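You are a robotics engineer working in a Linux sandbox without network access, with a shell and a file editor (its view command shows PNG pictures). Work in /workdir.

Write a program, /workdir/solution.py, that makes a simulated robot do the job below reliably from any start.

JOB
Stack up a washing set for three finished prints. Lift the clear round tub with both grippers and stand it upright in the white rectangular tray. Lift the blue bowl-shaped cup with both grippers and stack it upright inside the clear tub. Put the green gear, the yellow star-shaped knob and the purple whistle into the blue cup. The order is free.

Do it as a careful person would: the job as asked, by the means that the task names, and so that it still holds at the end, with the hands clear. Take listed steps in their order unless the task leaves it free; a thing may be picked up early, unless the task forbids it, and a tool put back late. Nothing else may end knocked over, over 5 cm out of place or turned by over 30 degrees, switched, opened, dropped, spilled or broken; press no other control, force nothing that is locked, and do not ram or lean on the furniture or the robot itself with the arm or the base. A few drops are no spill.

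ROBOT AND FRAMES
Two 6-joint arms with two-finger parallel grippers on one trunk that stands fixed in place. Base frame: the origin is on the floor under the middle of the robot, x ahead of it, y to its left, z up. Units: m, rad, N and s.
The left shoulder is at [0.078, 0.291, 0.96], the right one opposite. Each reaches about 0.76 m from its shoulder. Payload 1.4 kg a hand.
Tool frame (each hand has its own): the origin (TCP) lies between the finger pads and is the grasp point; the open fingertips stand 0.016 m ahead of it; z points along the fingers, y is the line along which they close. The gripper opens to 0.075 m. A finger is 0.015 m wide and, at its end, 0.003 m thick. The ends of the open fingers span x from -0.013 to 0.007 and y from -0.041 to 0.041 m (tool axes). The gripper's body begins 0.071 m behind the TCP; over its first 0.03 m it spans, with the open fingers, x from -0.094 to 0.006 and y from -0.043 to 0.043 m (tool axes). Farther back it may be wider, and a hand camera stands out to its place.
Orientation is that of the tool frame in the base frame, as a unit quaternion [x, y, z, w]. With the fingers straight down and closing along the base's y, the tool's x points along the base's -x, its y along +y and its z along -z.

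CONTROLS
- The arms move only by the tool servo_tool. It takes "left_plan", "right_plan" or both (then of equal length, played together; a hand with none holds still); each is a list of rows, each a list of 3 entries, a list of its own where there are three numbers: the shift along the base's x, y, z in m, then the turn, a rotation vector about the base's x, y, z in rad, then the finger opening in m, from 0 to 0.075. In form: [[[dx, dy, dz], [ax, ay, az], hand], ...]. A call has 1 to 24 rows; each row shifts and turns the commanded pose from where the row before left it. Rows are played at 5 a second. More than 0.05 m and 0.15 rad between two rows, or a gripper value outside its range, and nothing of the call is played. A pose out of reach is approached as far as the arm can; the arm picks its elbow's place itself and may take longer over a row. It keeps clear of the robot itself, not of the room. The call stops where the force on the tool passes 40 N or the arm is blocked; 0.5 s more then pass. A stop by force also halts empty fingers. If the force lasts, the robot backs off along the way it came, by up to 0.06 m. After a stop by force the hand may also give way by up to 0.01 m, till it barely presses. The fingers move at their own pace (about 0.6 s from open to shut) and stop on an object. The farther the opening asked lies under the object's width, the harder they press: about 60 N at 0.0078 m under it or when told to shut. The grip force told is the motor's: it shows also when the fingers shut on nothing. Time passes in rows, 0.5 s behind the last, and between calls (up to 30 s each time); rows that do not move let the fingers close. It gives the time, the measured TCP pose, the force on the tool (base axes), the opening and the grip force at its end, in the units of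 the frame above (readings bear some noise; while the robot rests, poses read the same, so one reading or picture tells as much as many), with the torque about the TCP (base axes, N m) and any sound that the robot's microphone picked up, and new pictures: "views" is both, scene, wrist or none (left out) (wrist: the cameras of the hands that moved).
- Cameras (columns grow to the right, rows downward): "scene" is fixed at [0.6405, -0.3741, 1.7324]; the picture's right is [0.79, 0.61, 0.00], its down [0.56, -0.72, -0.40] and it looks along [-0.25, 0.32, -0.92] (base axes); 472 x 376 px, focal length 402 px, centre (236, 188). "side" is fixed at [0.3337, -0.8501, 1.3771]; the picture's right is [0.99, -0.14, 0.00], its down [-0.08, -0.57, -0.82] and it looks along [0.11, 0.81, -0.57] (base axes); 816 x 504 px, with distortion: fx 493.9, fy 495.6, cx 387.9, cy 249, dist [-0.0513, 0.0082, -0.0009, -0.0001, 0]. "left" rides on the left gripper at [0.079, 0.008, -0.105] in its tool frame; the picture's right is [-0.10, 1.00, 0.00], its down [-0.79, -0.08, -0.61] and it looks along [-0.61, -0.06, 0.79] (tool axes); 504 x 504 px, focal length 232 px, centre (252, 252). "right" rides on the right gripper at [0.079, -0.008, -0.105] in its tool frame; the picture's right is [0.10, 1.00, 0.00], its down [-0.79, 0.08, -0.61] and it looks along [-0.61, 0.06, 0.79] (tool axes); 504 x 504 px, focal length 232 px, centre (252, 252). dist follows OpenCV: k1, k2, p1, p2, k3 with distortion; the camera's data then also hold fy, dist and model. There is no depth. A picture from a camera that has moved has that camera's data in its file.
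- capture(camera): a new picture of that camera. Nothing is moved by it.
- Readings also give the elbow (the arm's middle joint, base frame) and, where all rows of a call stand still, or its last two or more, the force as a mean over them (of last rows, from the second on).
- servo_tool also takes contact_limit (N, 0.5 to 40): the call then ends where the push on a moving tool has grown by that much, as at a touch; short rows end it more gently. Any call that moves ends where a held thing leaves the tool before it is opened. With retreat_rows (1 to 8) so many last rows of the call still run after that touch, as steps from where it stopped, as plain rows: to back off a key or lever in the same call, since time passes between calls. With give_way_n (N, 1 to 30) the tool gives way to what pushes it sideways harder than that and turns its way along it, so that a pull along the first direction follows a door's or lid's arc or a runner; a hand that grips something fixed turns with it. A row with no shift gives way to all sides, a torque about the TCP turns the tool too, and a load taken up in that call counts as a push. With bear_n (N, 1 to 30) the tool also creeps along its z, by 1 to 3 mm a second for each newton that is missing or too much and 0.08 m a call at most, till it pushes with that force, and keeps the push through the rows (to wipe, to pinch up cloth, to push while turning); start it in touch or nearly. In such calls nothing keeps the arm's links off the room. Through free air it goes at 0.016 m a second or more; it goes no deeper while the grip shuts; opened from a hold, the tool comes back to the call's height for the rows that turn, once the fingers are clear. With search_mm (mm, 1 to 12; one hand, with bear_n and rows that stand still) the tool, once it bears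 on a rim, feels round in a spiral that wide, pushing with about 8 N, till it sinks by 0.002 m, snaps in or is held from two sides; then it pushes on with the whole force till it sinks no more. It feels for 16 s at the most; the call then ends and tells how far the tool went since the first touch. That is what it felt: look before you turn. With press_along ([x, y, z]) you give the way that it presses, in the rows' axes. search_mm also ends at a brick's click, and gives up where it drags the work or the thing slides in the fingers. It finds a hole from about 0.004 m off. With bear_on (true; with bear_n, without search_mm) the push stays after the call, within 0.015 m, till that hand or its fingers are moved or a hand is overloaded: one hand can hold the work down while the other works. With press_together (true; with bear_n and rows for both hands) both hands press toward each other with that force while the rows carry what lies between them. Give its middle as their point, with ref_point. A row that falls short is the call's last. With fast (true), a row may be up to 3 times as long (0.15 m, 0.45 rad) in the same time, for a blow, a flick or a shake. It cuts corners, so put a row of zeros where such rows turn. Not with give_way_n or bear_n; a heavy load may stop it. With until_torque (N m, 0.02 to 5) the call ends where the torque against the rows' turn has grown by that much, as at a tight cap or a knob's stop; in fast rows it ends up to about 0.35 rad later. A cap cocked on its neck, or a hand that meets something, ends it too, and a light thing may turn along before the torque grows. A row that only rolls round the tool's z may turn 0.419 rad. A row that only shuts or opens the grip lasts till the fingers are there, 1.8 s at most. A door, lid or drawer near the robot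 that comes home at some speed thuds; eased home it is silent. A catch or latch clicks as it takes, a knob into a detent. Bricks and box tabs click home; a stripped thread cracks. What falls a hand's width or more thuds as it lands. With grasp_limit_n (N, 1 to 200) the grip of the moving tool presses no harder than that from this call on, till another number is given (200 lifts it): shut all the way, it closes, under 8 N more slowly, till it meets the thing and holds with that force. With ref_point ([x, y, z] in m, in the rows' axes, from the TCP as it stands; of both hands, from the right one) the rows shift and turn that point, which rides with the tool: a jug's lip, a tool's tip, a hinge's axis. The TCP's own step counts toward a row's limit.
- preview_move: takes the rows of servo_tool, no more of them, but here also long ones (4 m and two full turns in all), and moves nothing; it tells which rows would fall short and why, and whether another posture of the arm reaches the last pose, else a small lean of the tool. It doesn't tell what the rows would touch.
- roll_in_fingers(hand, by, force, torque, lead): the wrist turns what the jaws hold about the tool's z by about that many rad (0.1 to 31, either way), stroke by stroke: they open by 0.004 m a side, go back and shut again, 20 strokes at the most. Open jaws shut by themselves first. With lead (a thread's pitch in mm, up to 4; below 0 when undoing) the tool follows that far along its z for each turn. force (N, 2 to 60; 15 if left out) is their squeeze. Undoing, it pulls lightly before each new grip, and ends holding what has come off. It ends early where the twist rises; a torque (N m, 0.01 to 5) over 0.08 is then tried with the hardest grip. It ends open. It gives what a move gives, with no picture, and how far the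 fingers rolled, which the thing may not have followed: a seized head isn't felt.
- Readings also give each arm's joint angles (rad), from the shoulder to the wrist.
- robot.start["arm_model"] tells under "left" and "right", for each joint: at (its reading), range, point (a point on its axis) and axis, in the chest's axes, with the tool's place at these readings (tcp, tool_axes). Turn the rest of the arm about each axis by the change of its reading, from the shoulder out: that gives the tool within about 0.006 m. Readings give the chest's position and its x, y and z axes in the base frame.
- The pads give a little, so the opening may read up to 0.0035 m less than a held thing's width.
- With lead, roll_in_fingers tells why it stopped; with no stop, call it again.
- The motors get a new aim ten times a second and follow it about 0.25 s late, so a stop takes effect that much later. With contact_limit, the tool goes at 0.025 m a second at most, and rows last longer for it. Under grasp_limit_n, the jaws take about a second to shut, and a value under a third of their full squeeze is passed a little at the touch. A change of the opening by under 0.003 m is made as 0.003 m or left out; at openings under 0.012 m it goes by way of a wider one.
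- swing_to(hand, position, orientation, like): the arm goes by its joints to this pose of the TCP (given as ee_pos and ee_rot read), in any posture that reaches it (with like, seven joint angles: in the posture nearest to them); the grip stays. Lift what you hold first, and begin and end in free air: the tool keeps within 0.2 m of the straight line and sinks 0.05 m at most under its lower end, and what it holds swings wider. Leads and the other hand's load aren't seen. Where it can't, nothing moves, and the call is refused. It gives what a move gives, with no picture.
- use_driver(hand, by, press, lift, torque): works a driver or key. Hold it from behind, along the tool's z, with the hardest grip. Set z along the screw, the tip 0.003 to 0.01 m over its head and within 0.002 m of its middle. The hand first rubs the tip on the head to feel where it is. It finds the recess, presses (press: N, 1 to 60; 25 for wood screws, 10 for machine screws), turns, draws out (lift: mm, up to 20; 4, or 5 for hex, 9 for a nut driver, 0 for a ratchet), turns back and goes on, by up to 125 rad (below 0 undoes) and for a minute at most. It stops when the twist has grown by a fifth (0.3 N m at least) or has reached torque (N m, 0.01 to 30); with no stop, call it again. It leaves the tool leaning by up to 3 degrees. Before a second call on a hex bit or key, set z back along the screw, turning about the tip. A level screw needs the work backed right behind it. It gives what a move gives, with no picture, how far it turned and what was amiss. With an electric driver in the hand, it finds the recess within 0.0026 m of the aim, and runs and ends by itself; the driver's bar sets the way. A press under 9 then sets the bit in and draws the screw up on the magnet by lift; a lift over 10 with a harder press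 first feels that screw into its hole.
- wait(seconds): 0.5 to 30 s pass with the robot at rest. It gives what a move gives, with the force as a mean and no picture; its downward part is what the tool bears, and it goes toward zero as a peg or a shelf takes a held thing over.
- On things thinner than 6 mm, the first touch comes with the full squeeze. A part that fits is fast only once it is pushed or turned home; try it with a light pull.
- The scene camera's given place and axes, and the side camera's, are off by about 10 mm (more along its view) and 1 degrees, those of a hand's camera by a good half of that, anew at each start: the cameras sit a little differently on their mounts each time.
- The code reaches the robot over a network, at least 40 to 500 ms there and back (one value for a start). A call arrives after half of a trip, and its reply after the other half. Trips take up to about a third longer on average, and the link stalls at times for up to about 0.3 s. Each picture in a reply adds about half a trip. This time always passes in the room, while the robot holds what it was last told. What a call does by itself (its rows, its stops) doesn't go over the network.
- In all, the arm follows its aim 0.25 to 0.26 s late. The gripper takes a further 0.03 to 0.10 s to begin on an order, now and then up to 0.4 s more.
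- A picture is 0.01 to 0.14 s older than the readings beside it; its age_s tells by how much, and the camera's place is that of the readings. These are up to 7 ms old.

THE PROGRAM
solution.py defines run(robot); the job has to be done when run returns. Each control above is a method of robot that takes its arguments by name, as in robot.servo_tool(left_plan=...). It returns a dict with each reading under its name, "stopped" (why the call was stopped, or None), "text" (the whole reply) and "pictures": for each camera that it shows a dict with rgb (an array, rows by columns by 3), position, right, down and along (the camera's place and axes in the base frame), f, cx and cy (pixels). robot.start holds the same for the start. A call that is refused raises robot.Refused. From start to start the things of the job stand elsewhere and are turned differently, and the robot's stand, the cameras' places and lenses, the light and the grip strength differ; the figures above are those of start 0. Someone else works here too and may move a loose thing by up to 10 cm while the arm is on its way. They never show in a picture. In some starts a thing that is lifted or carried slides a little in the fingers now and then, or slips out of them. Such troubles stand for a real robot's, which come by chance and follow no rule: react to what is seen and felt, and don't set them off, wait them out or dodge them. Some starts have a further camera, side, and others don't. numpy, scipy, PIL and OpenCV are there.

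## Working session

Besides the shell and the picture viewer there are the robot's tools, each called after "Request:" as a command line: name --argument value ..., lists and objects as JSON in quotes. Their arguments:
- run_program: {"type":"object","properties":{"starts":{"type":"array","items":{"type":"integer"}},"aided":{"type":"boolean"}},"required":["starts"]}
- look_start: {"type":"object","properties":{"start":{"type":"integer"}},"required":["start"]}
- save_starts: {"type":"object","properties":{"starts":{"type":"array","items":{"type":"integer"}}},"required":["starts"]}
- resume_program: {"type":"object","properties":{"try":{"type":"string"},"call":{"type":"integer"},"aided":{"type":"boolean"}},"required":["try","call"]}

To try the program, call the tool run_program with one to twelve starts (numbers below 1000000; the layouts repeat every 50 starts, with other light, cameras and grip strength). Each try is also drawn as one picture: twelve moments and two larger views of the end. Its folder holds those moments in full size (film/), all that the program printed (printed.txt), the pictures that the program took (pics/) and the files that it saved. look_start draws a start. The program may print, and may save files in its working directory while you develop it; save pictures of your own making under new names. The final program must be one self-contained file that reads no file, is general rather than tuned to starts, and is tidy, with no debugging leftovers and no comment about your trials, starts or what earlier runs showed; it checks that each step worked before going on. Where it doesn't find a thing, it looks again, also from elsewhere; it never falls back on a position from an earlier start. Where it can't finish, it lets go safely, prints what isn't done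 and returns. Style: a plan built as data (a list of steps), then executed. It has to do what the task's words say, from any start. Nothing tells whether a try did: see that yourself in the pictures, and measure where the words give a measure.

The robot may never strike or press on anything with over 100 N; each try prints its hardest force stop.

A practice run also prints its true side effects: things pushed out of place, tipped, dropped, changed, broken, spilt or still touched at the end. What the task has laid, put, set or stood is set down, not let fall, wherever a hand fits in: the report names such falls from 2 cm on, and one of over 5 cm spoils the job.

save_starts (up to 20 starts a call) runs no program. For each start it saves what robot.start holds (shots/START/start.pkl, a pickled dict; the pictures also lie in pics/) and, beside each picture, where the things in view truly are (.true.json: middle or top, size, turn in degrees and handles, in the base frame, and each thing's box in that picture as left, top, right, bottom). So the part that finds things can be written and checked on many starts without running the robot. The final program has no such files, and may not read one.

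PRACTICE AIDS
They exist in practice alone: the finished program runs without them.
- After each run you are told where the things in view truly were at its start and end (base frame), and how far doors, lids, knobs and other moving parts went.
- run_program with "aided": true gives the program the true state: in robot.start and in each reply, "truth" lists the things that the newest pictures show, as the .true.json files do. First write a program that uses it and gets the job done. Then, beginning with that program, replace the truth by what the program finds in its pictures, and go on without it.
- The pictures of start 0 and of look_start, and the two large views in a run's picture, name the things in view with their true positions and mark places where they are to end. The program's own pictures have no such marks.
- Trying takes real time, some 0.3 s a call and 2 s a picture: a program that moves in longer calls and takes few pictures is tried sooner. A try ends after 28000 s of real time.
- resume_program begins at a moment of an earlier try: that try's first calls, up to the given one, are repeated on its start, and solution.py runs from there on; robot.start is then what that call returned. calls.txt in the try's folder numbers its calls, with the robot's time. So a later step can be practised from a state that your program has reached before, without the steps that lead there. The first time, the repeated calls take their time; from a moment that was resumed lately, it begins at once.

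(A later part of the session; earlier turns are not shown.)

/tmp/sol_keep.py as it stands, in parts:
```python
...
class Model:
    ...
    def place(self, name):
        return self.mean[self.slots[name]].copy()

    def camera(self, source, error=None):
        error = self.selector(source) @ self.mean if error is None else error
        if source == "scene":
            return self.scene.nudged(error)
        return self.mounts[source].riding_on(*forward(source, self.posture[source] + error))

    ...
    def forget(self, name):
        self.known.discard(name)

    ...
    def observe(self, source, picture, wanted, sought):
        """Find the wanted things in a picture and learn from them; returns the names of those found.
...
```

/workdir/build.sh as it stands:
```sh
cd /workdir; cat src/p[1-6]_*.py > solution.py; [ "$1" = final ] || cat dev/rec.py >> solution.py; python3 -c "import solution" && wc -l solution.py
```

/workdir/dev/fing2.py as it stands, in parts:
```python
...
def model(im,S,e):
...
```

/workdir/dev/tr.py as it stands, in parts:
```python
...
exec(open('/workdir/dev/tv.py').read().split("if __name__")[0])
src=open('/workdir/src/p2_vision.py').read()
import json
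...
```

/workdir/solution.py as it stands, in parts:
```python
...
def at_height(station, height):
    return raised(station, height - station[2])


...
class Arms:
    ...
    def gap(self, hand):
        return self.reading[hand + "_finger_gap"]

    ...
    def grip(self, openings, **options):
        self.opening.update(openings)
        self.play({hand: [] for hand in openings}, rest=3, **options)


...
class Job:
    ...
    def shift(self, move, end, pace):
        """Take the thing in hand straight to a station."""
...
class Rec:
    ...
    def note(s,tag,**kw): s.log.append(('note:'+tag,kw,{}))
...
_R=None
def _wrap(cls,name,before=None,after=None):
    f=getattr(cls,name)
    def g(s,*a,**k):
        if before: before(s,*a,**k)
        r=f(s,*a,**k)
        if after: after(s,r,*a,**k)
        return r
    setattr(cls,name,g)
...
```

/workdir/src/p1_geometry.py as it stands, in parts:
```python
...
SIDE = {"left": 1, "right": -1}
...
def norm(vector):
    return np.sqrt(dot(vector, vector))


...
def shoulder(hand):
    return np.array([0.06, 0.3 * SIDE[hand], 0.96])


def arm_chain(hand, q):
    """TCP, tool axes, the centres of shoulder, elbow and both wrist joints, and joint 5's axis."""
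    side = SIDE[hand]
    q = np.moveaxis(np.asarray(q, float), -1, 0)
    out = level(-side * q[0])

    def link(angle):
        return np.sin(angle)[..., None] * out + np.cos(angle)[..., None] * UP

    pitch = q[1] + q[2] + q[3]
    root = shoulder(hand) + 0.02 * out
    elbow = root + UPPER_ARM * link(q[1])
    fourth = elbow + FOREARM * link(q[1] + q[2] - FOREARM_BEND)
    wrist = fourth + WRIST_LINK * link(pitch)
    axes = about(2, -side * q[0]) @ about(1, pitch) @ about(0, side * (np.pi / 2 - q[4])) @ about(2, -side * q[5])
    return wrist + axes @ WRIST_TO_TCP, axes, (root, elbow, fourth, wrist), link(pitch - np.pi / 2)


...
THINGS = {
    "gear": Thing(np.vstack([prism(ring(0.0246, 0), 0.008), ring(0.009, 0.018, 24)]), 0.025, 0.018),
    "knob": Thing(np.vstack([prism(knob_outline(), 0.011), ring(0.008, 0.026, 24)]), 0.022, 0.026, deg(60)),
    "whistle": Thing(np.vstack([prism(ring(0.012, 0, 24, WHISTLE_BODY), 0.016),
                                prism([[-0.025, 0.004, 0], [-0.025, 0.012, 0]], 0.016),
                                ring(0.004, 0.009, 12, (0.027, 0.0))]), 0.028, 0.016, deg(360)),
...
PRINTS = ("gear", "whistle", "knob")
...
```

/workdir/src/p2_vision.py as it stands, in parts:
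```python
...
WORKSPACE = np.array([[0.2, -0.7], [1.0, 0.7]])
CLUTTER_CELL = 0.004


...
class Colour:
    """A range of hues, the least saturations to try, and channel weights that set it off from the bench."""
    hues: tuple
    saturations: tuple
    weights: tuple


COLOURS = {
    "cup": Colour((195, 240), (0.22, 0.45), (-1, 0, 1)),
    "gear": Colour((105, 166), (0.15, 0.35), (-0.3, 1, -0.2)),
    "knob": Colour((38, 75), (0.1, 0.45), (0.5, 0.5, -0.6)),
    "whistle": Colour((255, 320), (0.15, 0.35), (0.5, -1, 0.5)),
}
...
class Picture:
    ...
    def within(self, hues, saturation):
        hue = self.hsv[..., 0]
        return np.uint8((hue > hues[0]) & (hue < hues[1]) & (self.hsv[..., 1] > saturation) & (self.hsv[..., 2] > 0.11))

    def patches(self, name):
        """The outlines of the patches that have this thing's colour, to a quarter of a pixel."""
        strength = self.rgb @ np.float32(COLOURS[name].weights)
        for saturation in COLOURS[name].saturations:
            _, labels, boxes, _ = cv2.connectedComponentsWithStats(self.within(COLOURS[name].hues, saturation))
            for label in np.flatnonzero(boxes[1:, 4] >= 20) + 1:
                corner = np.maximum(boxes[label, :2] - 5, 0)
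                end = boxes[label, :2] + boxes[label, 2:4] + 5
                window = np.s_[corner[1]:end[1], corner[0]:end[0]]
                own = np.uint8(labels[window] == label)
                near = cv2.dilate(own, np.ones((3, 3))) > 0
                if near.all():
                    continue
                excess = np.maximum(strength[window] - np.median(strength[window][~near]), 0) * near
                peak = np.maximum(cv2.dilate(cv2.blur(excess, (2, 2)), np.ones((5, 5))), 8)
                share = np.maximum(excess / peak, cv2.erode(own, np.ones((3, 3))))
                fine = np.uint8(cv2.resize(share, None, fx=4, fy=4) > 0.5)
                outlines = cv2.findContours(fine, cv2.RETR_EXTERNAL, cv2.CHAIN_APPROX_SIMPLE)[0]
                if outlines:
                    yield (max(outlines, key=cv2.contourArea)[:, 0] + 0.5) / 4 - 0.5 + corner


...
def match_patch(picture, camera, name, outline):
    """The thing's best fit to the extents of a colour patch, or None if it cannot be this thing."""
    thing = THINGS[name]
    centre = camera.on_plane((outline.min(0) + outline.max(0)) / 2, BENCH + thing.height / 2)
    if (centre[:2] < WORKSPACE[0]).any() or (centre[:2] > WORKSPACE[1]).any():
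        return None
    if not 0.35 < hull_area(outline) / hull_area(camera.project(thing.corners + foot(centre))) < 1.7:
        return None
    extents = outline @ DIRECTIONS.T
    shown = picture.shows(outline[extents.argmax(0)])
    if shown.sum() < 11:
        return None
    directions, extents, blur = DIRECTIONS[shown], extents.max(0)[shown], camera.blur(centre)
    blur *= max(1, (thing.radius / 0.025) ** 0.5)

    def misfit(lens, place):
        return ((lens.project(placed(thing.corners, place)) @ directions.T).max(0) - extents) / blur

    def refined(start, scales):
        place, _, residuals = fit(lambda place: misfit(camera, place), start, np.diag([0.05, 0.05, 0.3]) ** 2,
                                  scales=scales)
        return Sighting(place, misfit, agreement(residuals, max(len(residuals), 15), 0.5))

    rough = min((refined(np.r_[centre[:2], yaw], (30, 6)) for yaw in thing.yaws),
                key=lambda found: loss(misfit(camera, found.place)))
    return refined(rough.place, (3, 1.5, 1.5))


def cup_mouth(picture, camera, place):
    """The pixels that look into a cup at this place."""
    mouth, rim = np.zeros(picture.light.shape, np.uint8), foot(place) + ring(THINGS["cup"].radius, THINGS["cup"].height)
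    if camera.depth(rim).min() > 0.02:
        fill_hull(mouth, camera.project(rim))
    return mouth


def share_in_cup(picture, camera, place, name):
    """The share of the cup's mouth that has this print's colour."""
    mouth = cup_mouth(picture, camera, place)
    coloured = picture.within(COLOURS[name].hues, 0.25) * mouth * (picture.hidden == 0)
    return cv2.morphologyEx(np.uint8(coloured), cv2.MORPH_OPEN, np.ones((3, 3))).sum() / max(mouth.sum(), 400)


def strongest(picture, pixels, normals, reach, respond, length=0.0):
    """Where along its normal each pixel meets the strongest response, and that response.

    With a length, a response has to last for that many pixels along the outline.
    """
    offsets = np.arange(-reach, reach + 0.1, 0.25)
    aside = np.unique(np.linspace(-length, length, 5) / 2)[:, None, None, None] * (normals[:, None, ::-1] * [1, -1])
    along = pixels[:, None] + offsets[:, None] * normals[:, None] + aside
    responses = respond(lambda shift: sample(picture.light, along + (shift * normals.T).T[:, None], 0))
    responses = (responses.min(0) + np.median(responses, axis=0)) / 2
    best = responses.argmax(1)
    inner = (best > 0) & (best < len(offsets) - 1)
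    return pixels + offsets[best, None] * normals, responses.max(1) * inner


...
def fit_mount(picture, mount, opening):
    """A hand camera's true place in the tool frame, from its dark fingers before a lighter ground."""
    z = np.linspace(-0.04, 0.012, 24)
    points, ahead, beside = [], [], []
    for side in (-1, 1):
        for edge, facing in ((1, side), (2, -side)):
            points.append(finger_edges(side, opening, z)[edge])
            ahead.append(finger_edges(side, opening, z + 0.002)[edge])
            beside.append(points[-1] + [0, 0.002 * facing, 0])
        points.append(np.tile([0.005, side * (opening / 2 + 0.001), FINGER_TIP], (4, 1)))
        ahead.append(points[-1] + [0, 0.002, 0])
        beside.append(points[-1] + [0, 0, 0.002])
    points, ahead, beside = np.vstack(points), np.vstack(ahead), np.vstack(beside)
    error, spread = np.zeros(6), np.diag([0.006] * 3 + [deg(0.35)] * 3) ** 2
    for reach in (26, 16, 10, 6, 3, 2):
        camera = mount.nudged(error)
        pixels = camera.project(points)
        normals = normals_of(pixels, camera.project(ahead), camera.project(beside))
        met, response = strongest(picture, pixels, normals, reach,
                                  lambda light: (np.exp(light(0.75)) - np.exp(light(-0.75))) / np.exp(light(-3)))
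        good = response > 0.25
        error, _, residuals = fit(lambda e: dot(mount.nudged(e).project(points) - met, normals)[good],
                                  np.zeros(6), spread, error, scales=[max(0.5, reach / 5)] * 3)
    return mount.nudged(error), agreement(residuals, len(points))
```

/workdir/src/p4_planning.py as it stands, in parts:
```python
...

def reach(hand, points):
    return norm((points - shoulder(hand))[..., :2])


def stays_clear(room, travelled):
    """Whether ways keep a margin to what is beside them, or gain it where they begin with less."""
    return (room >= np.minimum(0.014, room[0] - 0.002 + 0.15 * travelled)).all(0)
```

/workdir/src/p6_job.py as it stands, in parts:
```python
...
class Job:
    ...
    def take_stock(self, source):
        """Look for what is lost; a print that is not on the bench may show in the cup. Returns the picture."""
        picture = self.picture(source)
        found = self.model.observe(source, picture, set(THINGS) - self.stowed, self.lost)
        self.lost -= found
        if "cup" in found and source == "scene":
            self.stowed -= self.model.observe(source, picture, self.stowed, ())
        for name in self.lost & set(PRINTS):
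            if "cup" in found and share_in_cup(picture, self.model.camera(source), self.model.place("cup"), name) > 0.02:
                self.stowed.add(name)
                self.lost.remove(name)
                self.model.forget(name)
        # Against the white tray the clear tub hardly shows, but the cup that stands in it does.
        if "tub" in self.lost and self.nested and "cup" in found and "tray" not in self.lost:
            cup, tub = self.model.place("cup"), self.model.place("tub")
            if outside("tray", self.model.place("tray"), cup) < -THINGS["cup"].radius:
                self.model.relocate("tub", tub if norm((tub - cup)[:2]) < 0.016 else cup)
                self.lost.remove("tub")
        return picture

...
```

View /workdir/v/a.png

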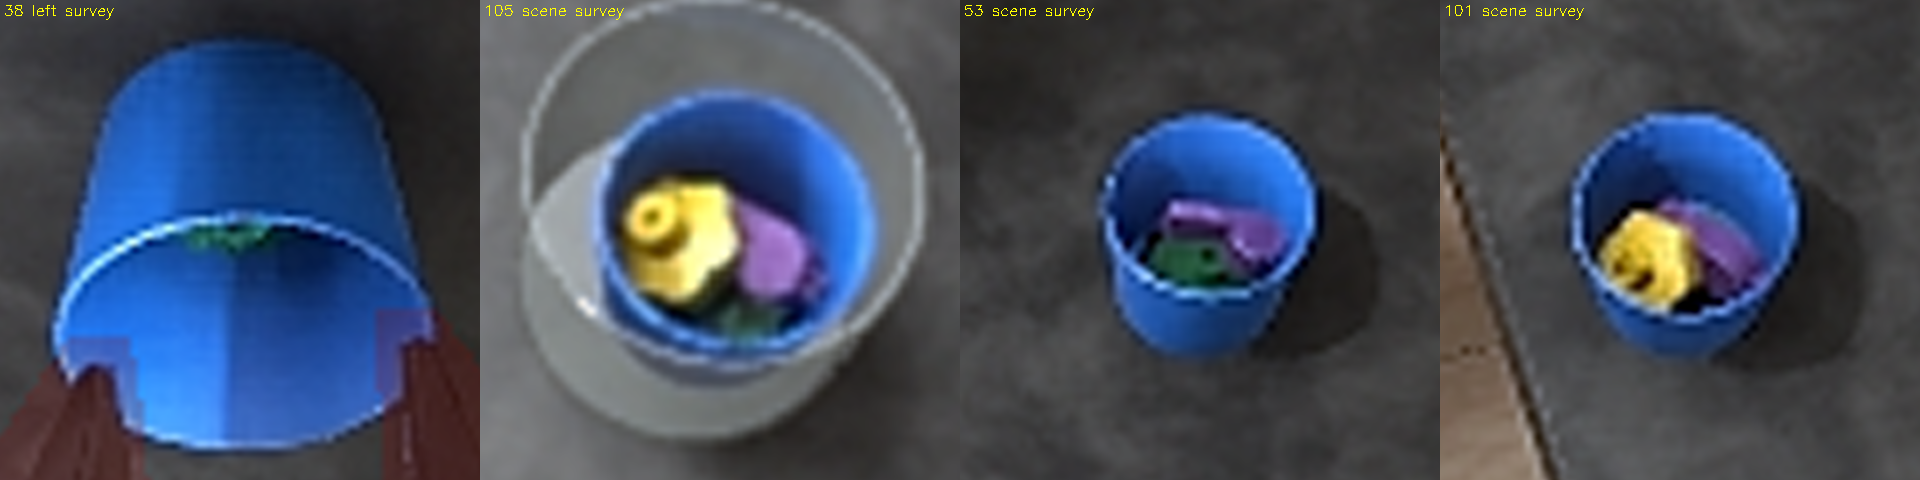

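```bash
cd /workdir && python3 - <<'E'
import re
def sub(f,a,b):
    s=open(f).read(); assert s.count(a)==1,(f,a,s.count(a)); open(f,'w').write(s.replace(a,b))
f='src/p2_vision.py'
sub(f,'''    """A range of hues, the least saturations to try, and channel weights that set it off from the bench."""
    hues: tuple
    saturations: tuple
    weights: tuple
''','''    """A range of hues, the least saturations to try, and channel weights that set it off from the bench."""
    hues: tuple
    saturations: tuple
    weights: tuple
    brightness: float = 0.0  # the least that a patch as a whole has
''')
sub(f,'''(0.5, 0.5, -0.6)),''','''(0.5, 0.5, -0.6), brightness=0.37),''')
sub(f,'''                if near.all():
''','''                if near.all() or np.median(self.hsv[window][own > 0, 2]) < COLOURS[name].brightness:
''')
sub(f,'''    if (centre[:2] < WORKSPACE[0]).any() or (centre[:2] > WORKSPACE[1]).any():
''','''    if centre[0] < WORKSPACE[0, 0] or min(reach(hand, centre) for hand in SIDE) > FARTHEST_PLACE:
''')
sub(f,'''CLUTTER_CELL = 0.004
''','''FARTHEST_PLACE = 0.84  # from the nearer shoulder
CLUTTER_CELL = 0.004
''')
sub('src/p4_planning.py','''def reach(hand, points):
    return norm((points - shoulder(hand))[..., :2])


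''','')
sub('src/p1_geometry.py','''def arm_chain(hand, q):''','''def reach(hand, points):
    """The level distance of points from this hand's shoulder."""
    return norm((points - shoulder(hand))[..., :2])


def arm_chain(hand, q):''')
# 'reach' was also a local name in the vision code
s=open(f).read()
s=s.replace("def strongest(picture, pixels, normals, reach, respond","def strongest(picture, pixels, normals, span, respond").replace("np.arange(-reach, reach + 0.1, 0.25)","np.arange(-span, span + 0.1, 0.25)")
s=s.replace("for reach in (26,","for span in (26,").replace("pixels, normals, reach,\n","pixels, normals, span,\n").replace("max(0.5, reach / 5)","max(0.5, span / 5)")
open(f,'w').write(s)
sub('src/p6_job.py','''        """Look for what is lost; a print that is not on the bench may show in the cup. Returns the picture."""
        picture = self.picture(source)
        found = self.model.observe(source, picture, set(THINGS) - self.stowed, self.lost)
        self.lost -= found
        if "cup" in found and source == "scene":
            self.stowed -= self.model.observe(source, picture, self.stowed, ())
        for name in self.lost & set(PRINTS):
            if "cup" in found and share_in_cup(picture, self.model.camera(source), self.model.place("cup"), name) > 0.02:
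                self.stowed.add(name)
                self.lost.remove(name)
                self.model.forget(name)
''','''        """Look for what is lost, on the bench and in the cup; returns the picture."""
        picture = self.picture(source)
        found = self.model.observe(source, picture, set(THINGS) - self.stowed, self.lost)
        if "cup" in found:
            inside = prints_in_cup(picture, self.model.camera(source), self.model.place("cup"))
            spilt = self.model.observe(source, picture, self.stowed - inside, ()) if source == "scene" else set()
            self.stowed = (self.stowed | inside) - spilt
            self.model.known -= inside
        self.lost -= found | self.stowed
''')
sub(f,'''def share_in_cup(picture, camera, place, name):
    """The share of the cup's mouth that has this print's colour."""
    mouth = cup_mouth(picture, camera, place)
    coloured = picture.within(COLOURS[name].hues, 0.25) * mouth * (picture.hidden == 0)
    return cv2.morphologyEx(np.uint8(coloured), cv2.MORPH_OPEN, np.ones((3, 3))).sum() / max(mouth.sum(), 400)
''','''def prints_in_cup(picture, camera, place):
    """The prints whose colours show in the mouth of a cup at this place."""
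    def area(name):
        coloured = picture.within(COLOURS[name].hues, 0.25) * mouth * (picture.hidden == 0)
        return cv2.morphologyEx(np.uint8(coloured), cv2.MORPH_OPEN, np.ones((3, 3))).sum()

    mouth = cup_mouth(picture, camera, place)
    return {name for name in PRINTS if area(name) > 0.02 * max(mouth.sum(), 400)}
''')
E
grep -n "reach" src/p2_vision.py; grep -n "forget" src/*.py; sh build.sh; export OMP_NUM_THREADS=1 OPENBLAS_NUM_THREADS=1; python3 dev/show.py 017_start61 2 | grep -B8 -A8 '!!' | head -50;  python3 dev/show.py 017_start53 2 | grep -B5 -A4 '!!' | head -30
```

```text
149:    if centre[0] < WORKSPACE[0, 0] or min(reach(hand, centre) for hand in SIDE) > FARTHEST_PLACE:
src/p3_model.py:63:    def forget(self, name):
src/p6_job.py:88:            self.model.forget(name)
src/p6_job.py:220:                self.model.forget(name)
1629 solution.py
55    confirm cup
56        left cup[5 2] kno[7 0] 
59      release at [0.615, 0.201, 0.79] foot 32 tilt 1 gap [0.0234]
64        scene cup[ 4 -2] kno[7 0] tra[8 1] tub[5 2] MISS whistle
64        scene  MISS gear
64 115s carry knob [ 0.507 -0.043]->[0.613 0.208] z33 T0 ['l h-30 t30 l0'] c0.2
66    confirm knob
67        left kno[7 0] MISS cup
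70   !! the knob is not held
71      release at [0.579, -0.098, 0.763] foot 0 tilt 0 gap [0.0]
76        scene cup[4 0] kno[7 1] tra[7 1] tub[5 2] 
76        scene  MISS gear whistle
76 136s carry knob [ 0.586 -0.097]->[0.613 0.21 ] z40 T0 ['l h-40 t45 l0'] c7.3
78    confirm knob
79        left kno[7 1] MISS cup
85    confirm cup
86        left cup[3 1] 
131        right cup[11 -2] tub[ 5 -6] 
137    confirm tray
138        left  MISS tray
139        right  MISS tray
140        scene  MISS tray
140   !! the tray does not show where it was
146      release at [0.472, 0.044, 0.796] foot 0 tilt 1 gap [0.0048, 0.0038]
151        scene cup[ 9 -1] tra[ 5 -3] tub[ 5 -4] 
151        scene  MISS gear knob whistle
151 269s carry tub [0.477 0.04 ]->[ 0.363 -0.091] z3 T0 ['l h-60 t25 l-3', 'r h-45 t10 l7'] c0.6
```

```bash
cd /workdir && cat > dev/drop.py <<'E'

# ---- dev only: rehearse a print that leaves the fingers
_DROP=set(PRINTS)
def _drop(s,m):
    if m.name in _DROP:
        _DROP.remove(m.name)
        s.shift(m,at_height(m.start+(m.goal-m.start)*np.array([.25,.25,0,.25]),m.height),pace=.018)
        h=list(m.grips)[0]; _R.note('setback',why='DEV drop')
        s.arms.grip({h:s.arms.gap(h)+.004}); s.arms.grip({h:0.0})
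_wrap(Job,'bring_over',_drop)
E
sh build.sh; cat dev/drop.py >> solution.py; python3 -c "import solution"
```

```text
1629 solution.py
```

Request:
run_program --starts '[65,66,67,68]' --aided true

```text
start 65: the program crashed; ended at 850 s after 401 calls; force stops 0; side effects: weigh cup was dragged, not carried; picture: runs/018_start65/film.png
truly, at the start (base frame, m): wash tub middle [0.705, -0.028, 0.795], turned 177.0 degrees; done output tray top [0.559, -0.227, 0.753], turned 8.0 degrees; weighing cup middle [0.64, 0.226, 0.78], turned 103.0 degrees; wash tub top [0.705, -0.028, 0.752], turned 177.0 degrees; printed gear middle [0.493, 0.002, 0.759], turned 49.0 degrees; printed knob middle [0.553, -0.086, 0.763], turned 120.0 degrees; printed whistle middle [0.511, 0.08, 0.758], turned 154.0 degrees; output tray middle [0.559, -0.227, 0.77], turned 8.0 degrees
truly, at the end (base frame, m): wash tub middle [0.535, -0.224, 0.799], turned 178.0 degrees; done output tray top [0.562, -0.227, 0.753], turned 8.0 degrees; weighing cup middle [0.683, 0.215, 0.78], turned 113.0 degrees; wash tub top [0.535, -0.224, 0.756], turned 178.0 degrees; printed gear middle [0.69, 0.22, 0.778], turned -179.0 degrees; printed knob middle [0.689, 0.214, 0.815], turned 114.0 degrees; printed whistle middle [0.59, 0.15, 0.758], turned 169.0 degrees; output tray middle [0.562, -0.227, 0.77], turned 8.0 degrees
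truly, parts that move: red roller wheel crush rib slides from 0 (shut) to 6 (open) mm: 0 at the start, 0 to 0 on the way, 0 at the end; white roller wheel crush rib slides from 0 (shut) to 6 (open) mm: 0 at the start, 0 to 0 on the way, 0 at the end; insert press power switch turns from -7 (shut) to 7 (open) degrees: -7 at the start, -7 to -7 on the way, -7 at the end; filament dryer material dial turns from 0 (shut) to 120 (open) degrees: 0 at the start, 0 to 0 on the way, 0 at the end; hot air gun trigger slides from 0 (shut) to 6 (open) mm: -0 at the start, -0 to -0 on the way, -0 at the end
d
put the whistle into the cup: the whistle has slipped out
put the whistle into the cup: the whistle met something on its way down
put the whistle into the cup: the whistle met something on its way down
put the whistle into the cup: the whistle met something on its way down
put the whistle into the cup: the whistle met something on its way down
put the whistle into the cup: the whistle met something on its way down
put the whistle into the cup: the whistle met something on its way down
put the knob into the cup: the knob has slipped out
put the knob into the cup: the knob met something on its way down
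put the knob into the cup: the knob met something on its way down
stack the cup in the tub: no way within the arms' reach is free
stack the cup in the tub: no way within the arms' reach is free
stack the cup in the tub: no way within the arms' reach is free
stack the cup in the tub: no way within the arms' reach is free
stack the cup in the tub: no way within the arms' reach is free
stack the cup in the tub: no way within the arms' reach is free
stack the cup in the tub: no way within the arms' reach is free
cpu 105
Traceback (most recent call last):
  File "solution.py", line 1627, in run
    try: _run(_R)
         ~~~~^^^^
  File "solution.py", line 1576, in run
    while step := next((step for step in undone() if moves_left[step]), None):
                                         ~~~~~~^^
  File "solution.py", line 1574, in undone
    return [step for step in PLAN if not step.done(job, *step.arguments)]
                                         ~~~~~~~~~^^^^^^^^^^^^^^^^^^^^^^
  File "solution.py", line 1537, in holds
    return name in self.stowed or (not self.lost & {name, into} and name in self.planner.load(into)[1:])
                                                                            ~~~~~~~~~~~~~~~~~^^^^^^
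  File "solution.py", line 934, in load
    return [name] + [other for other, place in self.places.items() if name in self.around(other, place)]
                                                                              ~~~~~~~~~~~^^^^^^^^^^^^^^
  File "solution.py", line 930, in around
    and outside(vessel, self.places[vessel], point) < -0.75 * THINGS[name].radius]
                        ~~~~~~~~~~~^^^^^^^^
KeyError: 'tub'

start 66: the program ran to its end; ended at 525 s after 240 calls; force stops 0; side effects: none; picture: runs/018_start66/film.png
truly, at the start (base frame, m): wash tub middle [0.642, 0.029, 0.795], turned -178.0 degrees; done output tray top [0.593, -0.263, 0.753], turned 168.0 degrees; weighing cup middle [0.61, 0.344, 0.78], turned -92.0 degrees; wash tub top [0.642, 0.029, 0.752], turned -178.0 degrees; printed gear middle [0.545, 0.135, 0.759], turned -96.0 degrees; printed knob middle [0.531, -0.073, 0.763], turned -171.0 degrees; printed whistle middle [0.528, 0.239, 0.758], turned -148.0 degrees
truly, at the end (base frame, m): wash tub middle [0.559, -0.258, 0.799], turned -171.0 degrees; done output tray top [0.594, -0.262, 0.753], turned 168.0 degrees; weighing cup middle [0.561, -0.259, 0.788], turned -52.0 degrees; wash tub top [0.559, -0.258, 0.756], turned -171.0 degrees; printed gear middle [0.564, -0.259, 0.771], turned -41.0 degrees; printed knob middle [0.558, -0.262, 0.809], turned -152.0 degrees; printed whistle middle [0.563, -0.257, 0.788], turned -131.0 degrees; output tray middle [0.594, -0.262, 0.77], turned 168.0 degrees
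truly, parts that move: red roller wheel crush rib slides from 0 (shut) to 6 (open) mm: 0 at the start, 0 to 0 on the way, 0 at the end; white roller wheel crush rib slides from 0 (shut) to 6 (open) mm: 0 at the start, 0 to 0 on the way, 0 at the end; filament dryer material dial turns from 0 (shut) to 120 (open) degrees: 0 at the start, 0 to 0 on the way, 0 at the end; insert press power switch turns from -7 (shut) to 7 (open) degrees: -7 at the start, -7 to -7 on the way, -7 at the end; hot air gun trigger slides from 0 (shut) to 6 (open) mm: -0 at the start, -0 to -0 on the way, -0 at the end
put the gear into the cup: the gear has slipped out
put the whistle into the cup: the whistle has slipped out
put the knob into the cup: the knob has slipped out
stack the cup in the tub: the fingers do not get round the tub
The washing set is stacked.
cpu 20

start 67: the program ran to its end; ended at 388 s after 186 calls; force stops 0; side effects: none; picture: runs/018_start67/film.png
truly, at the start (base frame, m): wash tub middle [0.659, 0.066, 0.795], turned -85.0 degrees; done output tray top [0.563, -0.255, 0.753], turned -23.0 degrees; weighing cup middle [0.53, 0.337, 0.78], turned 165.0 degrees; wash tub top [0.659, 0.066, 0.752], turned -85.0 degrees; printed gear middle [0.492, 0.175, 0.759], turned 56.0 degrees; printed knob middle [0.522, -0.049, 0.763], turned 16.0 degrees; printed whistle middle [0.638, 0.217, 0.758], turned 58.0 degrees; output tray middle [0.563, -0.255, 0.77], turned -23.0 degrees
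truly, at the end (base frame, m): wash tub middle [0.529, -0.242, 0.799], turned -86.0 degrees; done output tray top [0.563, -0.255, 0.753], turned -23.0 degrees; weighing cup middle [0.535, -0.245, 0.788], turned 178.0 degrees; wash tub top [0.529, -0.242, 0.756], turned -86.0 degrees; printed gear middle [0.536, -0.244, 0.771], turned 69.0 degrees; printed knob middle [0.535, -0.245, 0.809], turned 24.0 degrees; printed whistle middle [0.538, -0.246, 0.788], turned 74.0 degrees; output tray middle [0.563, -0.255, 0.77], turned -23.0 degrees
truly, parts that move: red roller wheel crush rib slides from 0 (shut) to 6 (open) mm: 0 at the start, 0 to 0 on the way, 0 at the end; white roller wheel crush rib slides from 0 (shut) to 6 (open) mm: 0 at the start, 0 to 0 on the way, 0 at the end; hot air gun trigger slides from 0 (shut) to 6 (open) mm: -0 at the start, -0 to -0 on the way, -0 at the end
put the gear into the cup: the gear has slipped out
put the whistle into the cup: the whistle has slipped out
put the knob into the cup: the knob has slipped out
The washing set is stacked.
cpu 15

start 68: the program ran to its end; ended at 441 s after 239 calls; force stops 0; side effects: none; picture: runs/018_start68/film.png
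truly, at the start (base frame, m): wash tub middle [0.663, -0.011, 0.795], turned -2.0 degrees; done output tray top [0.512, -0.292, 0.753], turned 40.0 degrees; weighing cup middle [0.662, 0.166, 0.78], turned 145.0 degrees; wash tub top [0.663, -0.011, 0.752], turned -2.0 degrees; printed gear middle [0.45, 0.114, 0.759], turned 176.0 degrees; printed knob middle [0.428, -0.039, 0.763], turned -117.0 degrees; printed whistle middle [0.615, 0.268, 0.758], turned 103.0 degrees; output tray middle [0.512, -0.292, 0.77], turned 40.0 degrees
truly, at the end (base frame, m): wash tub middle [0.51, -0.284, 0.799], turned -5.0 degrees; done output tray top [0.512, -0.287, 0.753], turned 41.0 degrees; weighing cup middle [0.513, -0.287, 0.788], turned 143.0 degrees; wash tub top [0.51, -0.284, 0.756], turned -5.0 degrees; printed gear middle [0.516, -0.289, 0.771], turned 175.0 degrees; printed knob middle [0.512, -0.29, 0.809], turned -117.0 degrees; printed whistle middle [0.518, -0.291, 0.788], turned 118.0 degrees; output tray middle [0.512, -0.287, 0.77], turned 41.0 degrees
truly, parts that move: hot air gun trigger slides from 0 (shut) to 6 (open) mm: -0 at the start, -0 to -0 on the way, -0 at the end; teal housing pilot wall slides from 0 (shut) to 6 (open) mm: 0 at the start, 0 to 0 on the way, 0 at the end; red roller wheel crush rib slides from 0 (shut) to 6 (open) mm: 0 at the start, 0 to 0 on the way, 0 at the end; white roller wheel crush rib slides from 0 (shut) to 6 (open) mm: 0 at the start, 0 to 0 on the way, 0 at the end; yellow housing pilot wall slides from 0 (shut) to 6 (open) mm: 0 at the start, 0 to 0 on the way, 0 at the end; insert press power switch turns from -7 (shut) to 7 (open) degrees: -7 at the start, -7 to -7 on the way, -7 at the end; filament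 dryer material dial turns from 0 (shut) to 120 (open) degrees: 0 at the start, 0 to 0 on the way, 0 at the end
put the gear into the cup: the gear is not held
put the gear into the cup: the gear has slipped out
put the whistle into the cup: the whistle has slipped out
put the knob into the cup: the knob has slipped out
The washing set is stacked.
cpu 18
```

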